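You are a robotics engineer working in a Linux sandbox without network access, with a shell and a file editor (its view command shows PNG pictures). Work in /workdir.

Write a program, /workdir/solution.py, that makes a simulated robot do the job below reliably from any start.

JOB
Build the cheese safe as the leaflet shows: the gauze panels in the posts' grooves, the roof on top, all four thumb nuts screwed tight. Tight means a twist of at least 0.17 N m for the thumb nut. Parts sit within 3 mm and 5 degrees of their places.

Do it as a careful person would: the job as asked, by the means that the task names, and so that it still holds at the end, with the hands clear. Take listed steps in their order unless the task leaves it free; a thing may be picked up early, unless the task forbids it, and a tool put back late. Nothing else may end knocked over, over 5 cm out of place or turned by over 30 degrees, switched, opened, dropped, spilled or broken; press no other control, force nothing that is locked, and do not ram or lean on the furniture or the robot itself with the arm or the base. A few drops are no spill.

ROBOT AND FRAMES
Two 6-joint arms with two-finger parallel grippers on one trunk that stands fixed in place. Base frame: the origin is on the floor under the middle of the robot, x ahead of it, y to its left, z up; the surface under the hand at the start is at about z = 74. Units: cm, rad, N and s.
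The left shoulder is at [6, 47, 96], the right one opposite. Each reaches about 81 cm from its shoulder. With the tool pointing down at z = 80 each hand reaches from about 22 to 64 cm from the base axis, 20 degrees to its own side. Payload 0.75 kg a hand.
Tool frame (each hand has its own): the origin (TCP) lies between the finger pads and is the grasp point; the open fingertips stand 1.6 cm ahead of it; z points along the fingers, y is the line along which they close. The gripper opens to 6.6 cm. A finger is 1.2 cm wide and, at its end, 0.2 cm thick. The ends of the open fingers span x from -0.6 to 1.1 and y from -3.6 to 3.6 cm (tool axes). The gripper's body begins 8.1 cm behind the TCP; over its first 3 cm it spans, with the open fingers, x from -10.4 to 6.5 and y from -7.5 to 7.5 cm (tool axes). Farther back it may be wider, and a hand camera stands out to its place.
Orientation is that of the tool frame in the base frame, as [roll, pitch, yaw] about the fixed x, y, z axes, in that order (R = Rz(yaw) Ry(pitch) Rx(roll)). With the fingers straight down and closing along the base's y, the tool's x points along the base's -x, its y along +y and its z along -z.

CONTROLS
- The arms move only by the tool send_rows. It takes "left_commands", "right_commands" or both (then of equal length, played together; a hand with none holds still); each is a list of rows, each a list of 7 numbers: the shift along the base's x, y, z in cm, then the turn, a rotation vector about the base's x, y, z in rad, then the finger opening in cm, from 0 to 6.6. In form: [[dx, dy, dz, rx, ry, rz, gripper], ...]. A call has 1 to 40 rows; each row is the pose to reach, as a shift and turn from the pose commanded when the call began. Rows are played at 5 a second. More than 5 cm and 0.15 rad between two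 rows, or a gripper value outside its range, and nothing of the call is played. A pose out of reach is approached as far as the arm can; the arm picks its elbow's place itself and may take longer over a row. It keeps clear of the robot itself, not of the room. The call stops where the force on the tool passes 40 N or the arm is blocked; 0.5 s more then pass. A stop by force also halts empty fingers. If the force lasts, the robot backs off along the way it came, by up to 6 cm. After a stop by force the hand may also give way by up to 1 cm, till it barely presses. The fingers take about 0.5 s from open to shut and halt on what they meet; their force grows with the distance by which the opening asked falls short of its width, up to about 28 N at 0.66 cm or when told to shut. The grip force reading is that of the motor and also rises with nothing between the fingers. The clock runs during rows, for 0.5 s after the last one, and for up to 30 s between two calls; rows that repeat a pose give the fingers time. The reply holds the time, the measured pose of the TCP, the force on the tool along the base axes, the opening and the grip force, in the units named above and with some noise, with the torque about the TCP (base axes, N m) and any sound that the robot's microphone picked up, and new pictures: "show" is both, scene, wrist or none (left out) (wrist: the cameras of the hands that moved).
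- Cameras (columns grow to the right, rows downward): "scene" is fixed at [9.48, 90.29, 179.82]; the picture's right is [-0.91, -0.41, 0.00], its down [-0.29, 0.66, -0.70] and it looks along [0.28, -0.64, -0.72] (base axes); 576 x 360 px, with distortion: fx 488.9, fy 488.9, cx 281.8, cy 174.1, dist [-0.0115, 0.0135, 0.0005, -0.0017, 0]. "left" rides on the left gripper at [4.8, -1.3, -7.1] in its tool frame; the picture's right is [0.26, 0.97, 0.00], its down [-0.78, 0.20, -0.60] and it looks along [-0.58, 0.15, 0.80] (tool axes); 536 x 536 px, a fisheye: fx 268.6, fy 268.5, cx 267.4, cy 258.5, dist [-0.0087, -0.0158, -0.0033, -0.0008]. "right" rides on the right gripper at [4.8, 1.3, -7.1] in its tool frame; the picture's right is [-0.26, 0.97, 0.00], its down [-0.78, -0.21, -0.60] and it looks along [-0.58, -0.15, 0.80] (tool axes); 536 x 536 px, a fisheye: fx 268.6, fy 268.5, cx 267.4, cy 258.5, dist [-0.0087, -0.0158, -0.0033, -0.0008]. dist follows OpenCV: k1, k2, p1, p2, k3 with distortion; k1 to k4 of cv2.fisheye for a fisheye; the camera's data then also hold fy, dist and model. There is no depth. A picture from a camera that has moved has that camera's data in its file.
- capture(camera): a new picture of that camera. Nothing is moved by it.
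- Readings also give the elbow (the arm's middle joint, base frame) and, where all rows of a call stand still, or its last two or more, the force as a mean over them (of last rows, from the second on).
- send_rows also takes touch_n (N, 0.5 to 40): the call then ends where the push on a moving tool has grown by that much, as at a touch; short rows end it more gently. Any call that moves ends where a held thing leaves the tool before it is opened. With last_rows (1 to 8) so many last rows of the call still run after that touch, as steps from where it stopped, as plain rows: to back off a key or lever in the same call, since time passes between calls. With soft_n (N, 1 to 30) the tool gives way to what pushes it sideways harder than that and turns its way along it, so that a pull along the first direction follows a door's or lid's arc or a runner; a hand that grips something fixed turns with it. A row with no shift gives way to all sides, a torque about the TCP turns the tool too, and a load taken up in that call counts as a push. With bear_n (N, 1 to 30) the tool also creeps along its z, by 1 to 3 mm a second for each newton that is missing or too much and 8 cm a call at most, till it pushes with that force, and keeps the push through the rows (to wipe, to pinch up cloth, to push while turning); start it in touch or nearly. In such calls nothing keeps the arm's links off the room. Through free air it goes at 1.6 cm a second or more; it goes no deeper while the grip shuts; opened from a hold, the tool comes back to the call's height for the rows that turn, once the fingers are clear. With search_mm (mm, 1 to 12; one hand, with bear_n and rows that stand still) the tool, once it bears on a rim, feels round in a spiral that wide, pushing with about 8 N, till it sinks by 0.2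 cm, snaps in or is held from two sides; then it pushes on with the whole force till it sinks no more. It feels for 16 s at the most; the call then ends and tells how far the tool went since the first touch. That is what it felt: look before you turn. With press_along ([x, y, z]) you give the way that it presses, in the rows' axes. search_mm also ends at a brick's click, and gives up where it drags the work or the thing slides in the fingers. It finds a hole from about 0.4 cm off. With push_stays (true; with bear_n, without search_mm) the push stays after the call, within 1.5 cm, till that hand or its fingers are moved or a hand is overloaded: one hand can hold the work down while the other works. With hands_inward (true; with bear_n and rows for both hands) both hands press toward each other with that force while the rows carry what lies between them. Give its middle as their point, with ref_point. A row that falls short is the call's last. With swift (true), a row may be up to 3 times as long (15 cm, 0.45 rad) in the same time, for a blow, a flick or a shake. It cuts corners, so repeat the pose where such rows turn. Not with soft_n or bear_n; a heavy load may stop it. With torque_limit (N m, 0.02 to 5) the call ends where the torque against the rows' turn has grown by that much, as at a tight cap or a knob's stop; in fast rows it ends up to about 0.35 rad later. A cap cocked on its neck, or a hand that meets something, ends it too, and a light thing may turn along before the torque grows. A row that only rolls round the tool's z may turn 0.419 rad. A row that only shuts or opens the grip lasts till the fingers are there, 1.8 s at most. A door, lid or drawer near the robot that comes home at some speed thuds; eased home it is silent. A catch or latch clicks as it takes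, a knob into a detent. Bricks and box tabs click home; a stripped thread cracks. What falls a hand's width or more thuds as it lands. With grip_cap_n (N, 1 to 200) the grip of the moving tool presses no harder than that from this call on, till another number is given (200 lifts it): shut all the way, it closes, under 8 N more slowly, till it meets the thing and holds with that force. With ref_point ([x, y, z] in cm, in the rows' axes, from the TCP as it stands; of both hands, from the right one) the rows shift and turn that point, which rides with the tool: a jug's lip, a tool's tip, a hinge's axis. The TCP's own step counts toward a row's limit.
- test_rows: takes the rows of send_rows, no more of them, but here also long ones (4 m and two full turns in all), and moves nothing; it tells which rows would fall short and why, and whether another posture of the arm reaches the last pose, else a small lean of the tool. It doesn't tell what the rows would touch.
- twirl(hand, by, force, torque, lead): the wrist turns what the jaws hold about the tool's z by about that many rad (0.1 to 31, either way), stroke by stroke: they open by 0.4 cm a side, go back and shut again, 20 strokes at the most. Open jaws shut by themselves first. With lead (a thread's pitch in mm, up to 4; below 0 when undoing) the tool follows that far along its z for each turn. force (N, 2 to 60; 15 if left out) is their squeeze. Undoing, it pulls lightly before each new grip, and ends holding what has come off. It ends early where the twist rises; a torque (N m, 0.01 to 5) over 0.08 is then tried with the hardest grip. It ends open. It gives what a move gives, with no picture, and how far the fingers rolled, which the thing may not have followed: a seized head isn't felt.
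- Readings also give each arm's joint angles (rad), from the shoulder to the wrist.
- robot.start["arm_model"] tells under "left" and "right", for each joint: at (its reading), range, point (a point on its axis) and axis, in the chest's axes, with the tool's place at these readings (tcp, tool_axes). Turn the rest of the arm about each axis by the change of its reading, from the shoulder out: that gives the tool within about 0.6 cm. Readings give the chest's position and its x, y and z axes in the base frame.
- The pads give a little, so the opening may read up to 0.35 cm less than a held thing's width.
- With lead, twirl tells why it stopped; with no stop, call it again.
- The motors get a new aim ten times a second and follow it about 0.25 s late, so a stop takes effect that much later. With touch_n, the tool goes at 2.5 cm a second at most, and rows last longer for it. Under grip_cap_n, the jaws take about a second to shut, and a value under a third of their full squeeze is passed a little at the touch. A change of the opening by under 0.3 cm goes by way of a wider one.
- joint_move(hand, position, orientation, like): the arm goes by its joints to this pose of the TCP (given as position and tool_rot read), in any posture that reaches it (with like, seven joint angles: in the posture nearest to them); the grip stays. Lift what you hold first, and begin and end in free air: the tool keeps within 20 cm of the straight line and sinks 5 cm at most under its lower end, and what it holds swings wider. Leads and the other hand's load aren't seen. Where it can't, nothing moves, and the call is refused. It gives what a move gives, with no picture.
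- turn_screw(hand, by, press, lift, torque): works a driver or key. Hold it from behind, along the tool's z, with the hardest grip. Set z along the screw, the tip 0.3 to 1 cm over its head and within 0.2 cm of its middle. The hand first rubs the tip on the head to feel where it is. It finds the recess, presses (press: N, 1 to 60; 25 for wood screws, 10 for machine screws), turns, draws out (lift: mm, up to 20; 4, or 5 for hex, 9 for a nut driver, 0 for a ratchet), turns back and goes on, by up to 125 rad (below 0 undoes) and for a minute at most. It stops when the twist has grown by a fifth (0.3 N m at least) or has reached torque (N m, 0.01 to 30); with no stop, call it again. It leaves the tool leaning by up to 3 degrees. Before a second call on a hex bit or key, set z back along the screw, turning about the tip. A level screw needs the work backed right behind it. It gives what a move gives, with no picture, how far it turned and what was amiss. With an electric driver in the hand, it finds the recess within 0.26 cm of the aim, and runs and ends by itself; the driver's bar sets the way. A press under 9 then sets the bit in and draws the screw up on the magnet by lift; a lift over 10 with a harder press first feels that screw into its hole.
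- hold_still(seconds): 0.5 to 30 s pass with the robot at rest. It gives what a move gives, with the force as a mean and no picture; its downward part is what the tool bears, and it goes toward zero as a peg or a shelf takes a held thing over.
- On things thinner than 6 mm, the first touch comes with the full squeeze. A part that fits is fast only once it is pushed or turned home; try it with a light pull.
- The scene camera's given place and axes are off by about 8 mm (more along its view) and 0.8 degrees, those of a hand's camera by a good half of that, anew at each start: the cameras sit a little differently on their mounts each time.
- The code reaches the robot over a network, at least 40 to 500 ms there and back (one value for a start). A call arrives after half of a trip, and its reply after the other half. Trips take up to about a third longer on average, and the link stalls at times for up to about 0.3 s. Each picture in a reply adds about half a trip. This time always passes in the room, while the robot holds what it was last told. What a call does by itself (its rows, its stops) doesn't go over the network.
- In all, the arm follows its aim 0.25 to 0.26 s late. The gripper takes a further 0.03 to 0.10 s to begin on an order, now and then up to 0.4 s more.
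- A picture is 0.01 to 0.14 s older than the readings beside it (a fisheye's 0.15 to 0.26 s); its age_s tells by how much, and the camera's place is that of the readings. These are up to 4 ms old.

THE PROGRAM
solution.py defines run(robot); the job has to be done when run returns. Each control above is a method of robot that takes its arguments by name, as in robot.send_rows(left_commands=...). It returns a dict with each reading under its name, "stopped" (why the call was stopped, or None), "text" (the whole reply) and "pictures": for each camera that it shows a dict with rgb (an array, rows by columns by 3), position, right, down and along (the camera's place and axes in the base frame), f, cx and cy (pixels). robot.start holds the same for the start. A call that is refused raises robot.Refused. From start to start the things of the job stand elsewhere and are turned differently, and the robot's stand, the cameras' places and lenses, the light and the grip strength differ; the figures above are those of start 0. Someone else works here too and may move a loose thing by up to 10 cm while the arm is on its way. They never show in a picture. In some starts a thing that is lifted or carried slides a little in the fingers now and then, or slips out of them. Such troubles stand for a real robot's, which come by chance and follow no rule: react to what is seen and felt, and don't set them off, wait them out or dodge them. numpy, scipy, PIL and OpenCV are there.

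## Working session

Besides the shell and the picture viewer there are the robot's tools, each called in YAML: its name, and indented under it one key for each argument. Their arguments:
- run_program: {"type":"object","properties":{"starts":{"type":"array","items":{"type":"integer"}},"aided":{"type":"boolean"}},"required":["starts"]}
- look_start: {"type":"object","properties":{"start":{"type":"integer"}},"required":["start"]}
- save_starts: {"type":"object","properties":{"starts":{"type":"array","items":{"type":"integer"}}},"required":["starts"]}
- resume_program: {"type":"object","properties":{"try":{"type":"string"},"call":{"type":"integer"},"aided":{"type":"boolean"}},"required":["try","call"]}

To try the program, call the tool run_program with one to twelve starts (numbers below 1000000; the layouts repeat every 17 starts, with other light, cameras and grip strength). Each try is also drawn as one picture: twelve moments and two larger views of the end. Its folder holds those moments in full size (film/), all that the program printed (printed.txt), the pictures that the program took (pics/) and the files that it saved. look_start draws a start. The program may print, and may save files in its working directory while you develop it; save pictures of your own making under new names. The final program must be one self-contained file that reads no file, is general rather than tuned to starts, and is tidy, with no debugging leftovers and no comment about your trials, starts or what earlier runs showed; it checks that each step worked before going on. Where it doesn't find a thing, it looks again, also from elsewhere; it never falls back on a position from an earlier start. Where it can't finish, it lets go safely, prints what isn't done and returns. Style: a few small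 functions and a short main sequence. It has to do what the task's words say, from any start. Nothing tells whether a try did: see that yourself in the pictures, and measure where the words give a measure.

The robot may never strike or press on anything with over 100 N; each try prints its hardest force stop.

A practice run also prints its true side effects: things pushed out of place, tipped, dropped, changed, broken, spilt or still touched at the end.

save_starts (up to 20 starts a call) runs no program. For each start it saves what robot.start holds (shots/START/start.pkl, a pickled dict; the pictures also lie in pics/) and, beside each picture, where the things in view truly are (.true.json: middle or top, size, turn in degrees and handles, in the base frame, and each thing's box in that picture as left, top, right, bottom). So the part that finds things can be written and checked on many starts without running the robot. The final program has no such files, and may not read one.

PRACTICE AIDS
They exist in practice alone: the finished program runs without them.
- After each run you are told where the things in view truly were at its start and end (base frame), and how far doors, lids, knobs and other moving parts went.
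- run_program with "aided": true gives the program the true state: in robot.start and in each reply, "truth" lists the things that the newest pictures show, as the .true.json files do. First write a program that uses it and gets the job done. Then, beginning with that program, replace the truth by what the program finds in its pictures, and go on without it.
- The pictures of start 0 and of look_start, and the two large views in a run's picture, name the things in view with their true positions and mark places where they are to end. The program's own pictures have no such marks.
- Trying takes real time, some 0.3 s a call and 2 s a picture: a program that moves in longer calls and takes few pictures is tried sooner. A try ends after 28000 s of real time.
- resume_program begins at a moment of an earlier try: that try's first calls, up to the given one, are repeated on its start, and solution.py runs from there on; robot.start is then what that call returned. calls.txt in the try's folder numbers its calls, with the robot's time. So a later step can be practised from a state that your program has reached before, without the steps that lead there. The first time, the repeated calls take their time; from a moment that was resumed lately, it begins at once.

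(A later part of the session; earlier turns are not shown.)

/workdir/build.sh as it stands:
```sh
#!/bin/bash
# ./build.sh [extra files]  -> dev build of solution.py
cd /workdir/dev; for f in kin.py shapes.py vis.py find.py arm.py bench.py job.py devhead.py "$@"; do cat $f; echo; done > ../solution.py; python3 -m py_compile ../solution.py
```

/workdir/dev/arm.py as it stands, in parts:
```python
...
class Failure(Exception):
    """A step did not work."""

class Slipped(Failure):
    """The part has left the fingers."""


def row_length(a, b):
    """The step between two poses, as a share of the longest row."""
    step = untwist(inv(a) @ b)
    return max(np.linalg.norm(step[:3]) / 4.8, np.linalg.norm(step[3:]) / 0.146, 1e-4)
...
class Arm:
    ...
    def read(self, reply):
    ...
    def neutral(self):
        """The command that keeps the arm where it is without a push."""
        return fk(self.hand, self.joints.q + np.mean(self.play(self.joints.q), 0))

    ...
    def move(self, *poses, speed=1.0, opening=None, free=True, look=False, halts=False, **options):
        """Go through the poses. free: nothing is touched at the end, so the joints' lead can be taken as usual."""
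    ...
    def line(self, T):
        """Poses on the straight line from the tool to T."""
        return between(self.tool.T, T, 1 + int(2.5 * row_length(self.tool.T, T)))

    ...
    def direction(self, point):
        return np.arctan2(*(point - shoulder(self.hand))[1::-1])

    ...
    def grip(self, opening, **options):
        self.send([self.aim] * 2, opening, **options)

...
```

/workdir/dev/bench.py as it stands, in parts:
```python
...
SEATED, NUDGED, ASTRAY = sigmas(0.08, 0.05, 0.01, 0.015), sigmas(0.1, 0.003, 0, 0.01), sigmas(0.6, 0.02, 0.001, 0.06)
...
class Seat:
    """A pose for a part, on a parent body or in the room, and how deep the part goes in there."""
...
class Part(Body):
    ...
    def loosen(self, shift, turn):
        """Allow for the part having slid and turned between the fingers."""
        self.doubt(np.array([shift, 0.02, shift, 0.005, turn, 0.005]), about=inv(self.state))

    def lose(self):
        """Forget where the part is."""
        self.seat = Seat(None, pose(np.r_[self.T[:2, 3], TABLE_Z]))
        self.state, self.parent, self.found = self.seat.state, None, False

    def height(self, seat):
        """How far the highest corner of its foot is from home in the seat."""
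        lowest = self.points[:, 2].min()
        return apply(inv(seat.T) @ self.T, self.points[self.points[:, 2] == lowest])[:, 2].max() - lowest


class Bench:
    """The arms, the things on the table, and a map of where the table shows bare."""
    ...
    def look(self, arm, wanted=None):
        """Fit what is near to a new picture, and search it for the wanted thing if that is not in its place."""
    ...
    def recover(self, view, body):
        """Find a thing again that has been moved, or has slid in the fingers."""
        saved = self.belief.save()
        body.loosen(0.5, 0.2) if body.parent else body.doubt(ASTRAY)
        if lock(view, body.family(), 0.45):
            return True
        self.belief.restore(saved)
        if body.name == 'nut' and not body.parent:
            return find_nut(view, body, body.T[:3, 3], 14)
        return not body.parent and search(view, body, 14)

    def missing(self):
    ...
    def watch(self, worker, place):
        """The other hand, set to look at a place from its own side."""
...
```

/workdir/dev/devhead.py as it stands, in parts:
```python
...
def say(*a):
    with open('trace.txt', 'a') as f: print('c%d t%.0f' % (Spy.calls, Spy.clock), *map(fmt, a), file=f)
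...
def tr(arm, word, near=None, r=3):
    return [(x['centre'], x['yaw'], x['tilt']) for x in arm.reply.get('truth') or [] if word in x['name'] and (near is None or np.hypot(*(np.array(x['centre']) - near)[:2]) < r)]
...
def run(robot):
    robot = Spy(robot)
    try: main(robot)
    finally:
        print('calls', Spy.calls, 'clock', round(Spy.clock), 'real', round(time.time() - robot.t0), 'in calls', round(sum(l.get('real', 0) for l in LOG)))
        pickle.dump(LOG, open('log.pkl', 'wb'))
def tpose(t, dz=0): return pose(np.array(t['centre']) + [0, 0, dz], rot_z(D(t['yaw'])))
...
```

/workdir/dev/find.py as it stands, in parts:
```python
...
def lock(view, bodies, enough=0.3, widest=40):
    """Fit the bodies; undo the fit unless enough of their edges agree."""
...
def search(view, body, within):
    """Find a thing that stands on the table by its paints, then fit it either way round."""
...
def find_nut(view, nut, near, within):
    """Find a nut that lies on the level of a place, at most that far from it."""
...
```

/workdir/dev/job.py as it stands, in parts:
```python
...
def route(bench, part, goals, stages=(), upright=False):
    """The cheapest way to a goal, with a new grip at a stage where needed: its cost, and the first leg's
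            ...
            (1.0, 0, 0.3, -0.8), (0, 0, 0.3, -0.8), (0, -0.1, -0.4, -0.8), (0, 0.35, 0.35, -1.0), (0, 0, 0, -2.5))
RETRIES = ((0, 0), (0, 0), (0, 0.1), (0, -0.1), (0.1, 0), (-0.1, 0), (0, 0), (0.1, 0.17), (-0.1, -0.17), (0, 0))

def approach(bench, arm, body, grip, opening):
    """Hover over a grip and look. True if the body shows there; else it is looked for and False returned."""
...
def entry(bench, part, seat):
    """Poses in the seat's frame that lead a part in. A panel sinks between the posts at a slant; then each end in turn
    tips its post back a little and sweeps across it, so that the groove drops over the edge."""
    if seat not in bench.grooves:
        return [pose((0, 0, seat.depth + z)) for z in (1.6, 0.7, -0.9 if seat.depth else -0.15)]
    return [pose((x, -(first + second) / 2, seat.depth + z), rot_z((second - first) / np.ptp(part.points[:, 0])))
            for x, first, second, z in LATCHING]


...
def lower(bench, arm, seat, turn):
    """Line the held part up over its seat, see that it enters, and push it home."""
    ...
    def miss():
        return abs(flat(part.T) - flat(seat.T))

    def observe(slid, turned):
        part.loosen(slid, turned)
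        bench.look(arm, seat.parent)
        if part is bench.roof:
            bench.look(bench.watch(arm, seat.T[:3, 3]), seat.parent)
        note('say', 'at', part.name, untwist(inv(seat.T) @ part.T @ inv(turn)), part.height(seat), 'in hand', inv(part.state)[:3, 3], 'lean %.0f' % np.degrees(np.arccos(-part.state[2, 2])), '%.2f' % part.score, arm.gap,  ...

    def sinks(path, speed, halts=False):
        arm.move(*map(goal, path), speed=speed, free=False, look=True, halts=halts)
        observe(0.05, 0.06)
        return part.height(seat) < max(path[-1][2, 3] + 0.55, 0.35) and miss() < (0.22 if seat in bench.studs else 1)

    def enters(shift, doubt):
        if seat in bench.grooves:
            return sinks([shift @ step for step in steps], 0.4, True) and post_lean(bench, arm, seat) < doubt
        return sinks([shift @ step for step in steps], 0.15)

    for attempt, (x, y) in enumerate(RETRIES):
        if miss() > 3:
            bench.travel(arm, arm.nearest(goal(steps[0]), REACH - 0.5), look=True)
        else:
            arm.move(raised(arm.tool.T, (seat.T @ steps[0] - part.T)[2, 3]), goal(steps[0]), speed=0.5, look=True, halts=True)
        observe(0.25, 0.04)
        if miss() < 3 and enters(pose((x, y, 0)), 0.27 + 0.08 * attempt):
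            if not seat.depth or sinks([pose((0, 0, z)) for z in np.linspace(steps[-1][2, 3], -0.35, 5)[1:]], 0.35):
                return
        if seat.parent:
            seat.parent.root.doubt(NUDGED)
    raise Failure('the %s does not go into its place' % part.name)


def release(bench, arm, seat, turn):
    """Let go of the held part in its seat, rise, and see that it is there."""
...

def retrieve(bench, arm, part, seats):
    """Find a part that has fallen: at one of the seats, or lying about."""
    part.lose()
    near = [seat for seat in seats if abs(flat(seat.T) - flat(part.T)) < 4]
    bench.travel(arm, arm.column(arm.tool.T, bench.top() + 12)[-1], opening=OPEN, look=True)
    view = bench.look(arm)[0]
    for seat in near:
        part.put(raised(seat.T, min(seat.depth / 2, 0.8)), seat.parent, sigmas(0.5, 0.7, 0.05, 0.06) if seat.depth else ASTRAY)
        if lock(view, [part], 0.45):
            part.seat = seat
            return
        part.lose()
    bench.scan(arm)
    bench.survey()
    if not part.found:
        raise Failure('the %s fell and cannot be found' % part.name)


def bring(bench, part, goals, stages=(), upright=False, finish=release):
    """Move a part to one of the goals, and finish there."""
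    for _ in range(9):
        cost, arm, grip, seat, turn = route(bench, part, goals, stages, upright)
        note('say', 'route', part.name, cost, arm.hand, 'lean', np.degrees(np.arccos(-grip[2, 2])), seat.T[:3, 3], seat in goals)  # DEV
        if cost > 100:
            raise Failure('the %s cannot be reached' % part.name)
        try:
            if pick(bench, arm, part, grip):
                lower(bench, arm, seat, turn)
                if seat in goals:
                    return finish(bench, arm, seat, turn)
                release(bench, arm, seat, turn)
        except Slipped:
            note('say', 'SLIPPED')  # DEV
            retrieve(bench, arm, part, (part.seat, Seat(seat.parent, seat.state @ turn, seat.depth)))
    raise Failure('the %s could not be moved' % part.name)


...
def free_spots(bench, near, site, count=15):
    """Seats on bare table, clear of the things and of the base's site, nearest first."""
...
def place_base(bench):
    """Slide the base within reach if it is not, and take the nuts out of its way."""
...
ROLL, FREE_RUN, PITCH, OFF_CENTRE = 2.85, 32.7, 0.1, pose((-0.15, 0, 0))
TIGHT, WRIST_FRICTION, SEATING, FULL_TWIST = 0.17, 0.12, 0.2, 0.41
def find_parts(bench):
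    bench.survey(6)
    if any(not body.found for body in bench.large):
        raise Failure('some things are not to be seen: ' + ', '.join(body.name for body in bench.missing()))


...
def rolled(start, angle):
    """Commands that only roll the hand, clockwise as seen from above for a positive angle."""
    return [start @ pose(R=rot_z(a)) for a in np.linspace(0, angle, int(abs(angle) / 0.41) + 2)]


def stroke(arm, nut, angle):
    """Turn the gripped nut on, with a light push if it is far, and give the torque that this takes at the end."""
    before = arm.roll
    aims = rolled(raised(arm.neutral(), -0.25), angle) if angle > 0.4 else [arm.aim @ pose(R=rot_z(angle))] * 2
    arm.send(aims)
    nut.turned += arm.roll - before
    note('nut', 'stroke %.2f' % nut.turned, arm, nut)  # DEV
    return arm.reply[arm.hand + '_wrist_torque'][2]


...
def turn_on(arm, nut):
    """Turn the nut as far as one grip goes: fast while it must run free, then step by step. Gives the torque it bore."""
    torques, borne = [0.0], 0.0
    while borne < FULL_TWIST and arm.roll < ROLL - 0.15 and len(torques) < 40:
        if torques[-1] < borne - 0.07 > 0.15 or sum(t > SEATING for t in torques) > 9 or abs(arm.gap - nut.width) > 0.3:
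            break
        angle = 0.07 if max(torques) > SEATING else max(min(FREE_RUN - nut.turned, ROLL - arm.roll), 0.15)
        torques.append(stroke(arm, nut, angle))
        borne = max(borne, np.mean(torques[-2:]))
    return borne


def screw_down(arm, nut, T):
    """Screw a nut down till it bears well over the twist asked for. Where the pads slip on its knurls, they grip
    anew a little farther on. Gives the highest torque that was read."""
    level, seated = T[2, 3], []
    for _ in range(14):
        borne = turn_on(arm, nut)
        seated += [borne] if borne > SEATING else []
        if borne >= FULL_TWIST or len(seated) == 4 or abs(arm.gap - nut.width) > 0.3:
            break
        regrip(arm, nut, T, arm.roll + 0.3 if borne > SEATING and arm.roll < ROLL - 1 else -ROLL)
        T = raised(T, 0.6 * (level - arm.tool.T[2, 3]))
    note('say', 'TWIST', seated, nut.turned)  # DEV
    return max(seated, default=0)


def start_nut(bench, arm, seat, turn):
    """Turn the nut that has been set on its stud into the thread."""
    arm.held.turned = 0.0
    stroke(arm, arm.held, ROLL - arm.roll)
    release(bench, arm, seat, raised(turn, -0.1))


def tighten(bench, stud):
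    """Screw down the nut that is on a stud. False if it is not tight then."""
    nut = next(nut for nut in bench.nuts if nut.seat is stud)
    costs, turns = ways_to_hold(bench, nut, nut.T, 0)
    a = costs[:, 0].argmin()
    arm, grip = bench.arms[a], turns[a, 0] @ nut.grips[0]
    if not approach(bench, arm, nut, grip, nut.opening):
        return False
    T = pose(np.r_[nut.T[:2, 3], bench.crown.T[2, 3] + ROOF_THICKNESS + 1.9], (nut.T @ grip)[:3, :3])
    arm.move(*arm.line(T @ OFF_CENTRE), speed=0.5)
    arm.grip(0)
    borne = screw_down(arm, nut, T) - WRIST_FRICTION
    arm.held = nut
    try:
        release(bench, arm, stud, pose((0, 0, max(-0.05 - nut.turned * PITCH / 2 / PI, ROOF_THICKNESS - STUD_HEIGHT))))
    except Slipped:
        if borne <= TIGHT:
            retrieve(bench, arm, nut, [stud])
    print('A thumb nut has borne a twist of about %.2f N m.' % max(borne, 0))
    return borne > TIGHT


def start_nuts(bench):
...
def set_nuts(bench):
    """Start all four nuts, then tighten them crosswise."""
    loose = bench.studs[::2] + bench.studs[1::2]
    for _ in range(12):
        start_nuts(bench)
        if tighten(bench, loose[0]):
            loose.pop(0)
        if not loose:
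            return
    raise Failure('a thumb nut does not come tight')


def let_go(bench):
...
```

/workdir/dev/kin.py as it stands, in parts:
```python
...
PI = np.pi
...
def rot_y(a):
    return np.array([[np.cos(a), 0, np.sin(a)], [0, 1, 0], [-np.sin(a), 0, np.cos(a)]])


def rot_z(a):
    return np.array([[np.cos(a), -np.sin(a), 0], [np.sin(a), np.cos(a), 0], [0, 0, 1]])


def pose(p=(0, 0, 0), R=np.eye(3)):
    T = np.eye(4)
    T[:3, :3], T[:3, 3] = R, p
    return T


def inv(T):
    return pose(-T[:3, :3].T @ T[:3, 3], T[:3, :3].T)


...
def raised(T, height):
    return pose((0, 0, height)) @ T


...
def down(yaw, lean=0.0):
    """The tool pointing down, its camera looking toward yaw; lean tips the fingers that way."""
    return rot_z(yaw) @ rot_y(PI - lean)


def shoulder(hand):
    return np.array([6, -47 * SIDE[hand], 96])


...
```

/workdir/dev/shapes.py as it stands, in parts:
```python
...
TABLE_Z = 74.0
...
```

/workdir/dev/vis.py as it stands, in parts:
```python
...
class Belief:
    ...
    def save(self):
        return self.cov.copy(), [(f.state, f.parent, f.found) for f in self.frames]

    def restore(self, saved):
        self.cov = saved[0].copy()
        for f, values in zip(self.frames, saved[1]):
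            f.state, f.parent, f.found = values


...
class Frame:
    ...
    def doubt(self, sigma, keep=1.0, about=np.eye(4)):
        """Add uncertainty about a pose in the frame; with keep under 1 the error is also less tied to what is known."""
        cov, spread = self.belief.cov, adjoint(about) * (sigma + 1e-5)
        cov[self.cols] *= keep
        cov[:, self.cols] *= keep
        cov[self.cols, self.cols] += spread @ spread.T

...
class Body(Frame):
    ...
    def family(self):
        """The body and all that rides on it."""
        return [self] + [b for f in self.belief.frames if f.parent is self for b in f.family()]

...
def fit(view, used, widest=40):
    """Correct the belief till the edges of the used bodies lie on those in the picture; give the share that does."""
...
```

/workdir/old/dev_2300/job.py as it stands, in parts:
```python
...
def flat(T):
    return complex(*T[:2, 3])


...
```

View /workdir/pics/m.png

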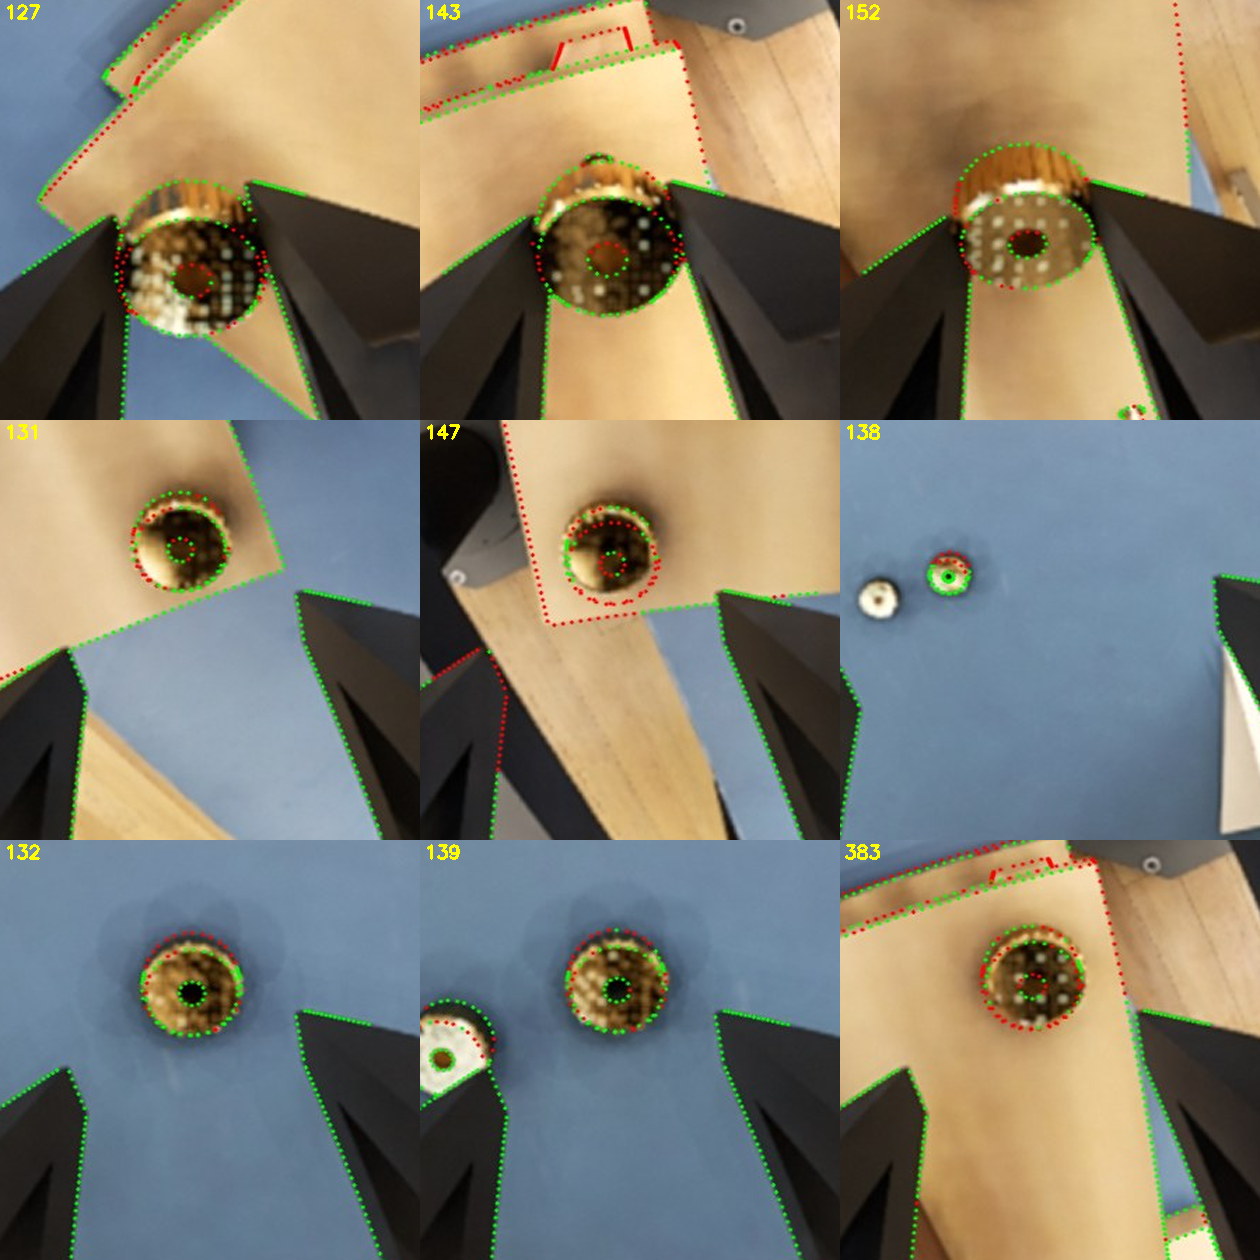

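```bash
cd /workdir && mkdir -p old/dev_1250 && cp dev/*.py old/dev_1250/ && python3 - <<'P'
def sub(f, pairs):
    s=open(f).read()
    for a,b in pairs:
        assert s.count(a)==1,(f,a,s.count(a))
        s=s.replace(a,b)
    open(f,'w').write(s)

sub('dev/arm.py',[('''class Slipped(Failure):
    """The part has left the fingers."""
''','''class Slipped(Failure):
    """The part has left the fingers."""


class Misfit(Failure):
    """The held part does not go into its place."""
''')])

sub('dev/bench.py',[('''        """Find a thing again that has been moved, or has slid in the fingers."""
        saved = self.belief.save()
        body.loosen(0.5, 0.2) if body.parent else body.doubt(ASTRAY)
        if lock(view, body.family(), 0.45):
            return True
        self.belief.restore(saved)
        if body.name == 'nut' and not body.parent:
            return find_nut(view, body, body.T[:3, 3], 14)
        return not body.parent and search(view, body, 14)
''','''        """Find a thing again that has been moved, or has slid in the fingers."""
        if body.parent:
            return body.refit(view)
        saved = self.belief.save()
        body.doubt(ASTRAY)
        if lock(view, body.family(), 0.45):
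            return True
        self.belief.restore(saved)
        return find_nut(view, body, body.T[:3, 3], 14) if body.name == 'nut' else search(view, body, 14)
'''),
('''    def lose(self):
''','''    def refit(self, view):
        """Find how far the held part has slid down and swung in the fingers."""
        saved, results = self.belief.save(), []
        for drop, swing in ((drop, swing) for drop in (0, 0.6, 1.2, 1.8) for swing in (-0.12, 0, 0.12)):
            self.state = pose(R=rot_y(swing)) @ inv(self.parent.T) @ raised(self.T, -drop)
            self.loosen(0.25, 0.06)
            results.append((fit(view, [self]), self.belief.save()))
            self.belief.restore(saved)
        self.score, state = max(results, key=lambda r: r[0])
        if self.score > 0.35:
            self.belief.restore(state)
        return self.score > 0.35

    def lose(self):
''')])

sub('dev/job.py',[
("RETRIES = ((0, 0), (0, 0), (0, 0.1), (0, -0.1), (0.1, 0), (-0.1, 0), (0, 0), (0.1, 0.17), (-0.1, -0.17), (0, 0))",
 "RETRIES = ((0, 0), (0, 0), (0, 0), (0.1, 0.1), (-0.1, -0.1), (0.1, -0.1), (-0.1, 0.1), (0, 0))"),
('''    if seat not in bench.grooves:
        return [pose((0, 0, seat.depth + z)) for z in (1.6, 0.7, -0.9 if seat.depth else -0.15)]
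''','''    if seat not in bench.grooves:
        return [pose((0, 0, seat.depth + z)) for z in (1.6, 0.7, -0.9 if seat.depth else -0.75 if seat in bench.studs else -0.15)]
'''),
('''    def observe(slid, turned):
        part.loosen(slid, turned)
        bench.look(arm, seat.parent)
        if part is bench.roof:
            bench.look(bench.watch(arm, seat.T[:3, 3]), seat.parent)
''','''    def observe(slid, turned, in_doubt=False):
        part.loosen(slid, turned)
        bench.look(arm, seat.parent)
        if part is bench.roof or in_doubt and part in bench.posts:
            part.loosen(0.1 * in_doubt, 0.05 * in_doubt)
            bench.look(bench.watch(arm, seat.T[:3, 3]), seat.parent)
'''),
("miss() < (0.22 if seat in bench.studs else 1)","miss() < (0.3 if seat in bench.studs else 1)"),
('''        return sinks([shift @ step for step in steps], 0.15)
''','''        return sinks([shift @ step for step in steps], 0.15) and (seat not in bench.studs or part.height(seat) > PAST_THREAD)
'''),
("        observe(0.25, 0.04)\n","        observe(0.25, 0.04, attempt > 0)\n"),
("    raise Failure('the %s does not go into its place' % part.name)","    raise Misfit('the %s does not go into its place' % part.name)"),
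("RETRIES = (","PAST_THREAD = -0.42\nRETRIES = ("),
('''        try:
            if pick(bench, arm, part, grip):
                lower(bench, arm, seat, turn)
                if seat in goals:
                    return finish(bench, arm, seat, turn)
                release(bench, arm, seat, turn)
''','''        try:
            if pick(bench, arm, part, grip) and goes_in(bench, arm, seat, turn):
                if seat in goals:
                    return finish(bench, arm, seat, turn)
                release(bench, arm, seat, turn)
'''),
('''def retrieve(bench, arm, part, seats):''','''def goes_in(bench, arm, seat, turn):
    """Lower the held part into its seat. If it will not go, put it back for a new grip and give False."""
    try:
        lower(bench, arm, seat, turn)
        return True
    except Misfit:
        note('say', 'MISFIT')  # DEV
        lower(bench, arm, arm.held.seat, np.eye(4))
        release(bench, arm, arm.held.seat, np.eye(4))
        return False


def retrieve(bench, arm, part, seats):'''),
('''def stroke(arm, nut, angle):
    """Turn the gripped nut on, with a light push if it is far, and give the torque that this takes at the end."""
    before = arm.roll
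    aims = rolled(raised(arm.neutral(), -0.25), angle)''','''def stroke(arm, nut, angle, push=0.25):
    """Turn the gripped nut on, with a light push if it is far, and give the torque that this takes at the end."""
    before = arm.roll
    aims = rolled(raised(arm.neutral(), -push), angle)'''),
("    stroke(arm, arm.held, ROLL - arm.roll)\n","    stroke(arm, arm.held, ROLL - arm.roll, push=0.8)\n"),
('''    level, seated = T[2, 3], []
    for _ in range(14):
''','''    level, seated, limit = T[2, 3], [], max(nut.turned, FREE_RUN) + 6
    for _ in range(14):
'''),
("if borne >= FULL_TWIST or len(seated) == 4 or abs(arm.gap - nut.width) > 0.3:","if borne >= FULL_TWIST or len(seated) == 4 or nut.turned > limit or abs(arm.gap - nut.width) > 0.3:"),
('''    """Screw down the nut that is on a stud. False if it is not tight then."""''','''    """Screw down the nut that is on a stud, and give the twist that it bore."""'''),
('''    if not approach(bench, arm, nut, grip, nut.opening):
        return False
    T = pose(np.r_[nut.T''','''    if not approach(bench, arm, nut, grip, nut.opening):
        return 0.0
    T = pose(np.r_[nut.T'''),
('''    print('A thumb nut has borne a twist of about %.2f N m.' % max(borne, 0))
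    return borne > TIGHT
''','''    return borne
'''),
('''    """Start all four nuts, then tighten them crosswise."""
    loose = bench.studs[::2] + bench.studs[1::2]
    for _ in range(12):
        start_nuts(bench)
        if tighten(bench, loose[0]):
            loose.pop(0)
        if not loose:
            return
    raise Failure('a thumb nut does not come tight')
''','''    """Start all four nuts, then tighten them crosswise."""
    for stud in bench.studs[::2] + bench.studs[1::2]:
        for margin in (0.08, 0.06, 0.03, 0, 0):
            start_nuts(bench)
            borne = tighten(bench, stud)
            if borne > TIGHT + margin:
                print('A thumb nut is tight, with a twist of about %.2f N m.' % borne)
                break
        else:
            raise Failure('a thumb nut does not come tight')
'''),
])
P
cat > dev/x9.py <<'E'
def turn_over(bench, nut):
    arm = bench.arms[1]
    place = flat(nut.T)
    yaw = arm.direction(nut.T[:3, 3])
    def at(height, lean): return pose(np.r_[nut.T[:2, 3], TABLE_Z + height], down(yaw, lean)) @ pose((-0.3, 0, -1.1))
    if approach(bench, arm, nut, inv(nut.T) @ at(0.85, 0.7), nut.opening):
        for before, after in ((0.85, 1.35), (1.2, 1.0)):
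            arm.move(*arm.line(at(before, 0.7)), speed=0.5)
            arm.grip(0); say('X gripped', arm.gap, tr(arm, 'nut', nut.T[:3, 3], 5))
            arm.move(at(3, 0.7), at(3, 0), at(3, -0.62), at(after, -0.62), speed=0.5)
            say('X down', arm.gap, tr(arm, 'nut', nut.T[:3, 3], 5), arm.reply['right_contact_force'])
            arm.grip(nut.opening)
            arm.move(at(4, -0.62), at(4, 0), at(4, 0.7), speed=0.7); say('X left', tr(arm, 'nut', nut.T[:3, 3], 5))
    nut.doubt(ASTRAY)
_pick = pick
def pick(bench, arm, part, grip):
    if part.name != 'post' or SLID: return _pick(bench, arm, part, grip)
    SLID.append(1)
    ok = _pick(bench, arm, part, raised(grip, 1.3) @ pose(R=rot_y(-0.1)))
    if ok: part.state = inv(grip)
    return ok
SLID = []
_note = note
def note(kind, *a):
    _note(kind, *a)
    if kind == 'say' and a[0] == 'at':
        arm = next(x for x in B[0].arms if x.held); part = arm.held
        say('   true', tr(arm, part.name, part.T[:3, 3], 4), tr(arm, 'base'), tr(arm, 'post', part.T[:3, 3], 4) if part.name == 'nut' else '')
B = []
def main(robot):
    global RETRIES
    bench = Bench(robot); B.append(bench)
    try:
        find_parts(bench); place_base(bench)
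        k = max(range(4), key=lambda k: -np.linalg.norm(bench.sockets[k].T[:3, 3] - shoulder('right')))
        post = min(bench.posts, key=lambda p: route(bench, p, [bench.sockets[k]])[0])
        stages = [Seat(bench.base, s.state @ pose(R=rot_z(j * PI / 2)), s.depth) for s in bench.sockets if s is not bench.sockets[k] for j in range(4)]
        keep = RETRIES; RETRIES = ((0.5, 0.3),) + RETRIES
        bring(bench, post, [bench.sockets[k]], stages)
        RETRIES = keep[:2]
        class P: T = pose((44, -32, 74))
        spots = [s for s in free_spots(bench, P, bench.base.T, 200) if 33 < np.linalg.norm((s.T[:3, 3] - shoulder('right'))[:2]) < 46 and s.T[0, 3] > 30]
        nut = min(bench.nuts, key=lambda n: abs(abs(flat(n.T) - (6 - 47j)) - 40))
        if abs(abs(flat(nut.T) - (6 - 47j)) - 40) > 6: bring(bench, nut, spots[:5])
        turn_over(bench, nut)
        stages = [Seat(bench.base, pose((x, y, 0))) for x in (-3.5, 3.5) for y in (-2, 2)]
        global goes_in
        def goes_in(bench, arm, seat, turn):
            lower(bench, arm, seat, turn); return True
        bring(bench, nut, [bench.studs[k]], stages, upright=True, finish=start_nut)
        say('X started', tr(bench.arms[1], 'nut', nut.T[:3, 3], 5), tr(bench.arms[0], 'nut', nut.T[:3, 3], 5))
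    except Failure as e: print(e)
E
sed -i "s/        pickle.dump(LOG, open('log.pkl', 'wb'))/        for l in LOG:\n            for p in ((l.get('reply') or {}).get('pictures') or {}).values(): p['rgb'] = cv2.imencode('.jpg', np.ascontiguousarray(p['rgb'][..., :3]), [1, 95])[1]\n            if 'state' in l: l['state']['cov'] = l['state']['cov'].astype(np.float64)\n        pickle.dump(LOG, open('log.pkl', 'wb'))/" dev/devhead.py
./build.sh x9.py && python3 dev/dry.py 3 | cut -c1-300
```

```text
Stopped, as the nut could not be moved. Not done: the thumb nuts.
3 (34,6,74 c22 e26) slideR0.00:0 (34,6,74 c21 e26) poL24:5 poL0:1 poL0:1 poL0:0 paL10:3 paL10:2 paL0:1 paL0:1 roR20:3 nuR15*:32 nuR0:15 nuR0:15 nuR0:15 nuR0:15 nuR0:15 nuR0:15 nuR0:15 nuR0:15 | t815 c305 v219 (np.float64(1.7), 'hand left c66 None') 3s
```

run_program:
  starts: [71,70,72,73]
  aided: true

```text
start 71: the program ran to its end; ended at 118 s after 33 calls; force stops 0; side effects: none; picture: runs/033_start71/film.png
truly, at the start (base frame, cm): cheese safe base middle [41.9, 4.4, 75.0], turned 35.0 degrees; corner post middle [58.8, 42.5, 81.0], turned -109.0 degrees; corner post middle [57.0, 37.3, 81.0], turned -109.0 degrees; corner post middle [55.2, 32.1, 81.0], turned -109.0 degrees; corner post middle [53.4, 26.9, 81.0], turned -109.0 degrees; short gauze panel middle [29.5, 32.9, 79.3], turned -94.0 degrees; long gauze panel middle [34.3, 32.6, 79.3], turned -94.0 degrees; short gauze panel middle [39.1, 32.3, 79.3], turned -94.0 degrees; long gauze panel middle [43.9, 32.0, 79.3], turned -94.0 degrees; cheese safe roof middle [38.7, -26.2, 75.9], turned -74.0 degrees; thumb nut middle [62.8, -41.6, 74.6], turned 165.0 degrees; thumb nut middle [49.0, -43.8, 74.6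], turned 72.0 degrees; thumb nut middle [61.2, -32.5, 74.6], turned -86.0 degrees; thumb nut middle [59.6, -21.7, 74.6], turned -90.0 degrees
truly, at the end (base frame, cm): cheese safe base middle [34.8, 6.9, 75.0], turned 74.0 degrees; corner post middle [58.8, 42.5, 81.0], turned -109.0 degrees; corner post middle [57.0, 37.3, 81.0], turned -109.0 degrees; corner post middle [55.2, 32.1, 81.0], turned -109.0 degrees; corner post middle [26.3, 0.5, 81.0], turned -16.0 degrees; short gauze panel middle [29.5, 32.9, 79.3], turned -94.0 degrees; long gauze panel middle [34.3, 32.6, 79.3], turned -94.0 degrees; short gauze panel middle [39.1, 32.3, 79.3], turned -94.0 degrees; long gauze panel middle [43.9, 32.0, 79.3], turned -94.0 degrees; cheese safe roof middle [38.7, -26.2, 75.9], turned -74.0 degrees; thumb nut middle [62.8, -41.6, 74.6], turned 165.0 degrees; thumb nut middle [49.0, -43.8, 74.6], turned 72.0 degrees; thumb nut middle [61.2, -32.5, 74.6], turned -86.0 degrees; thumb nut middle [59.6, -21.7, 74.6], turned -90.0 degrees; panel holder middle [36.7, 32.4, 75.1], turned -94.0 degrees; post holder middle [56.1, 34.7, 75.0], turned -109.0 degrees
the right arm was stopped on its way: out of reach
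calls 33 clock 118 real 187 in calls 175

start 70: the program ran to its end; ended at 145 s after 45 calls; force stops 4, the hardest at 66 N; side effects: none; picture: runs/033_start70/film.png
truly, at the start (base frame, cm): cheese safe base middle [38.1, 10.2, 75.0], turned -16.0 degrees; corner post middle [51.6, 45.5, 81.0], turned -92.0 degrees; corner post middle [51.3, 40.0, 81.0], turned -92.0 degrees; corner post middle [51.1, 34.5, 81.0], turned -92.0 degrees; corner post middle [50.8, 29.0, 81.0], turned -92.0 degrees; short gauze panel middle [24.9, 40.2, 79.3], turned -90.0 degrees; long gauze panel middle [29.7, 40.2, 79.3], turned -90.0 degrees; short gauze panel middle [34.5, 40.2, 79.3], turned -90.0 degrees; long gauze panel middle [39.3, 40.2, 79.3], turned -90.0 degrees; cheese safe roof middle [36.5, -17.6, 75.9], turned -89.0 degrees; thumb nut middle [52.7, -17.5, 74.6], turned 102.0 degrees; thumb nut middle [36.2, -32.3, 74.6], turned 156.0 degrees; thumb nut middle [38.6, -38.8, 74.6], turned 55.0 degrees; thumb nut middle [47.3, -39.4, 74.6], turned 52.0 degrees; post holder middle [51.2, 37.3, 75.0], turned -92.0 degrees; panel holder middle [32.1, 40.2, 75.1], turned -90.0 degrees
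truly, at the end (base frame, cm): cheese safe base middle [33.2, 7.0, 75.0], turned -105.0 degrees; corner post middle [51.6, 45.5, 81.0], turned -92.0 degrees; corner post middle [51.3, 40.0, 81.0], turned -92.0 degrees; corner post middle [51.1, 34.5, 81.0], turned -92.0 degrees; corner post middle [24.7, 0.5, 81.0], turned -16.0 degrees; short gauze panel middle [24.9, 40.2, 79.3], turned -90.0 degrees; long gauze panel middle [29.7, 40.2, 79.3], turned -90.0 degrees; short gauze panel middle [34.5, 40.2, 79.3], turned -90.0 degrees; long gauze panel middle [39.3, 40.2, 79.3], turned -90.0 degrees; cheese safe roof middle [36.5, -17.6, 75.9], turned -89.0 degrees; thumb nut middle [36.2, -32.3, 74.6], turned 156.0 degrees; thumb nut middle [38.4, -39.1, 74.6], turned 51.0 degrees; thumb nut middle [47.3, -39.4, 74.6], turned 52.0 degrees; panel holder middle [32.1, 40.2, 75.1], turned -90.0 degrees; post holder middle [51.2, 37.3, 75.0], turned -92.0 degrees; leaflet middle [68.5, -3.3, 87.3], turned -95.0 degrees
the right arm was stopped on its way: out of reach
calls 45 clock 145 real 219 in calls 209

start 72: the program ran to its end; ended at 134 s after 42 calls; force stops 0; side effects: none; picture: runs/033_start72/film.png
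truly, at the start (base frame, cm): cheese safe base middle [47.7, 6.4, 75.0], turned 106.0 degrees; corner post middle [62.0, 47.3, 81.0], turned -85.0 degrees; corner post middle [62.5, 41.8, 81.0], turned -85.0 degrees; corner post middle [63.0, 36.4, 81.0], turned -85.0 degrees; corner post middle [63.5, 30.9, 81.0], turned -85.0 degrees; short gauze panel middle [34.7, 36.1, 79.3], turned -101.0 degrees; long gauze panel middle [39.4, 35.1, 79.3], turned -101.0 degrees; short gauze panel middle [44.1, 34.2, 79.3], turned -101.0 degrees; long gauze panel middle [48.8, 33.3, 79.3], turned -101.0 degrees; cheese safe roof middle [41.9, -27.6, 75.9], turned -103.0 degrees; thumb nut middle [65.0, -6.4, 74.6], turned -170.0 degrees; thumb nut middle [56.2, -36.2, 74.6], turned 34.0 degrees; thumb nut middle [67.8, -19.7, 74.6], turned -85.0 degrees; thumb nut middle [60.8, -11.2, 74.6], turned 37.0 degrees; panel holder middle [41.8, 34.7, 75.1], turned -101.0 degrees
truly, at the end (base frame, cm): cheese safe base middle [35.0, 7.5, 75.0], turned 77.0 degrees; corner post middle [26.8, 0.6, 81.0], turned -13.0 degrees; corner post middle [62.5, 41.8, 81.0], turned -85.0 degrees; corner post middle [63.0, 36.4, 81.0], turned -85.0 degrees; corner post middle [63.5, 30.9, 81.0], turned -85.0 degrees; short gauze panel middle [34.7, 36.1, 79.3], turned -101.0 degrees; long gauze panel middle [39.4, 35.1, 79.3], turned -101.0 degrees; short gauze panel middle [44.1, 34.2, 79.3], turned -101.0 degrees; long gauze panel middle [48.8, 33.3, 79.3], turned -101.0 degrees; cheese safe roof middle [41.9, -27.6, 75.9], turned -103.0 degrees; thumb nut middle [65.0, -6.4, 74.6], turned -170.0 degrees; thumb nut middle [41.2, -44.6, 74.6], turned 22.0 degrees; thumb nut middle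 [67.8, -19.7, 74.6], turned -85.0 degrees; thumb nut middle [60.8, -11.2, 74.6], turned 37.0 degrees; panel holder middle [41.8, 34.7, 75.1], turned -101.0 degrees; post holder middle [62.7, 39.1, 75.0], turned -85.0 degrees
the right arm was stopped on its way: out of reach
calls 42 clock 134 real 213 in calls 202

start 73: the program ran to its end; ended at 131 s after 39 calls; force stops 0; side effects: none; picture: runs/033_start73/film.png
truly, at the start (base frame, cm): cheese safe base middle [43.6, -2.5, 75.0], turned -118.0 degrees; corner post middle [61.9, 24.9, 81.0], turned -93.0 degrees; corner post middle [61.6, 19.4, 81.0], turned -93.0 degrees; corner post middle [61.4, 13.9, 81.0], turned -93.0 degrees; corner post middle [61.1, 8.4, 81.0], turned -93.0 degrees; short gauze panel middle [32.7, 24.4, 79.3], turned -71.0 degrees; long gauze panel middle [37.2, 25.9, 79.3], turned -71.0 degrees; short gauze panel middle [41.8, 27.5, 79.3], turned -71.0 degrees; long gauze panel middle [46.3, 29.0, 79.3], turned -71.0 degrees; cheese safe roof middle [41.2, -31.7, 75.9], turned 88.0 degrees; thumb nut middle [61.2, -6.0, 74.6], turned -62.0 degrees; thumb nut middle [57.9, -51.4, 74.6], turned 73.0 degrees; thumb nut middle [51.6, -48.3, 74.6], turned 43.0 degrees; thumb nut middle [62.6, -17.1, 74.6], turned 124.0 degrees; leaflet middle [77.9, -15.7, 87.3], turned -90.0 degrees
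truly, at the end (base frame, cm): cheese safe base middle [33.0, 4.3, 75.0], turned -100.0 degrees; corner post middle [25.1, -2.9, 81.0], turned -10.0 degrees; corner post middle [61.6, 19.4, 81.0], turned -93.0 degrees; corner post middle [61.4, 13.9, 81.0], turned -93.0 degrees; corner post middle [61.1, 8.4, 81.0], turned -93.0 degrees; short gauze panel middle [32.7, 24.5, 79.3], turned -71.0 degrees; long gauze panel middle [37.2, 26.0, 79.3], turned -71.0 degrees; short gauze panel middle [41.8, 27.6, 79.3], turned -71.0 degrees; long gauze panel middle [46.3, 29.1, 79.3], turned -71.0 degrees; cheese safe roof middle [41.2, -31.7, 75.9], turned 88.0 degrees; thumb nut middle [61.2, -6.0, 74.6], turned -62.0 degrees; thumb nut middle [57.9, -51.4, 74.6], turned 73.0 degrees; thumb nut middle [51.6, -48.3, 74.6], turned 43.0 degrees; thumb nut middle [62.6, -17.1, 74.6], turned 124.0 degrees; panel holder middle [39.5, 26.8, 75.1], turned -71.0 degrees; leaflet middle [77.9, -15.7, 87.3], turned -90.0 degrees
the right arm was stopped on its way: out of reach
calls 39 clock 131 real 209 in calls 195
```

```bash
cd /workdir; ls; cat build.sh; wc -l dev/*.py
```

```text
__pycache__
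build.sh
dev
dry.sh
old
pics
runs
shots
solution.py
start0
tr.sh
ts.sh
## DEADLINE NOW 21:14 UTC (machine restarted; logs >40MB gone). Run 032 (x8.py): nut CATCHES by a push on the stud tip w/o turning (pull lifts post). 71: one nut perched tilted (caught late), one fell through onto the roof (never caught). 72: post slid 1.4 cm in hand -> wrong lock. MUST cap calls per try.
#!/bin/bash
# ./build.sh [extra files]  -> dev build of solution.py
cd /workdir/dev; for f in kin.py shapes.py vis.py find.py arm.py bench.py job.py devhead.py "$@"; do cat $f; echo; done > ../solution.py; python3 -m py_compile ../solution.py
   171 dev/arm.py
   174 dev/bench.py
    80 dev/devhead.py
    53 dev/dry.py
    12 dev/exp10.py
    16 dev/exp11.py
    42 dev/exp2.py
    34 dev/exp3.py
    20 dev/exp4.py
    55 dev/exp5.py
    60 dev/exp6.py
    16 dev/exp7.py
    41 dev/exp7h.py
    14 dev/exp8.py
    31 dev/exp9.py
    41 dev/exp9h.py
    19 dev/exphead.py
   129 dev/find.py
   543 dev/job.py
   103 dev/kin.py
    11 dev/mksurvey.py
    18 dev/mont.py
     8 dev/raw.py
    71 dev/shapes.py
    17 dev/t1.py
    10 dev/t10.py
    14 dev/t11.py
    10 dev/t12.py
    13 dev/t13.py
    28 dev/t14.py
     8 dev/t15.py
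    24 dev/t16.py
    29 dev/t17.py
    12 dev/t18.py
    10 dev/t19.py
    21 dev/t2.py
    25 dev/t20.py
    10 dev/t21.py
    23 dev/t22.py
    24 dev/t3.py
    18 dev/t4.py
    31 dev/t5.py
    44 dev/t6.py
    20 dev/t7.py
    10 dev/t8.py
    32 dev/t9.py
    38 dev/util.py
   292 dev/vis.py
    27 dev/vis0.py
     8 dev/x1.py
    52 dev/x2.py
    65 dev/x3.py
    42 dev/x4.py
    10 dev/x5.py
     9 dev/x6.py
    17 dev/x6h.py
    24 dev/x7.py
    44 dev/x8.py
    52 dev/x9.py
  2875 total
```

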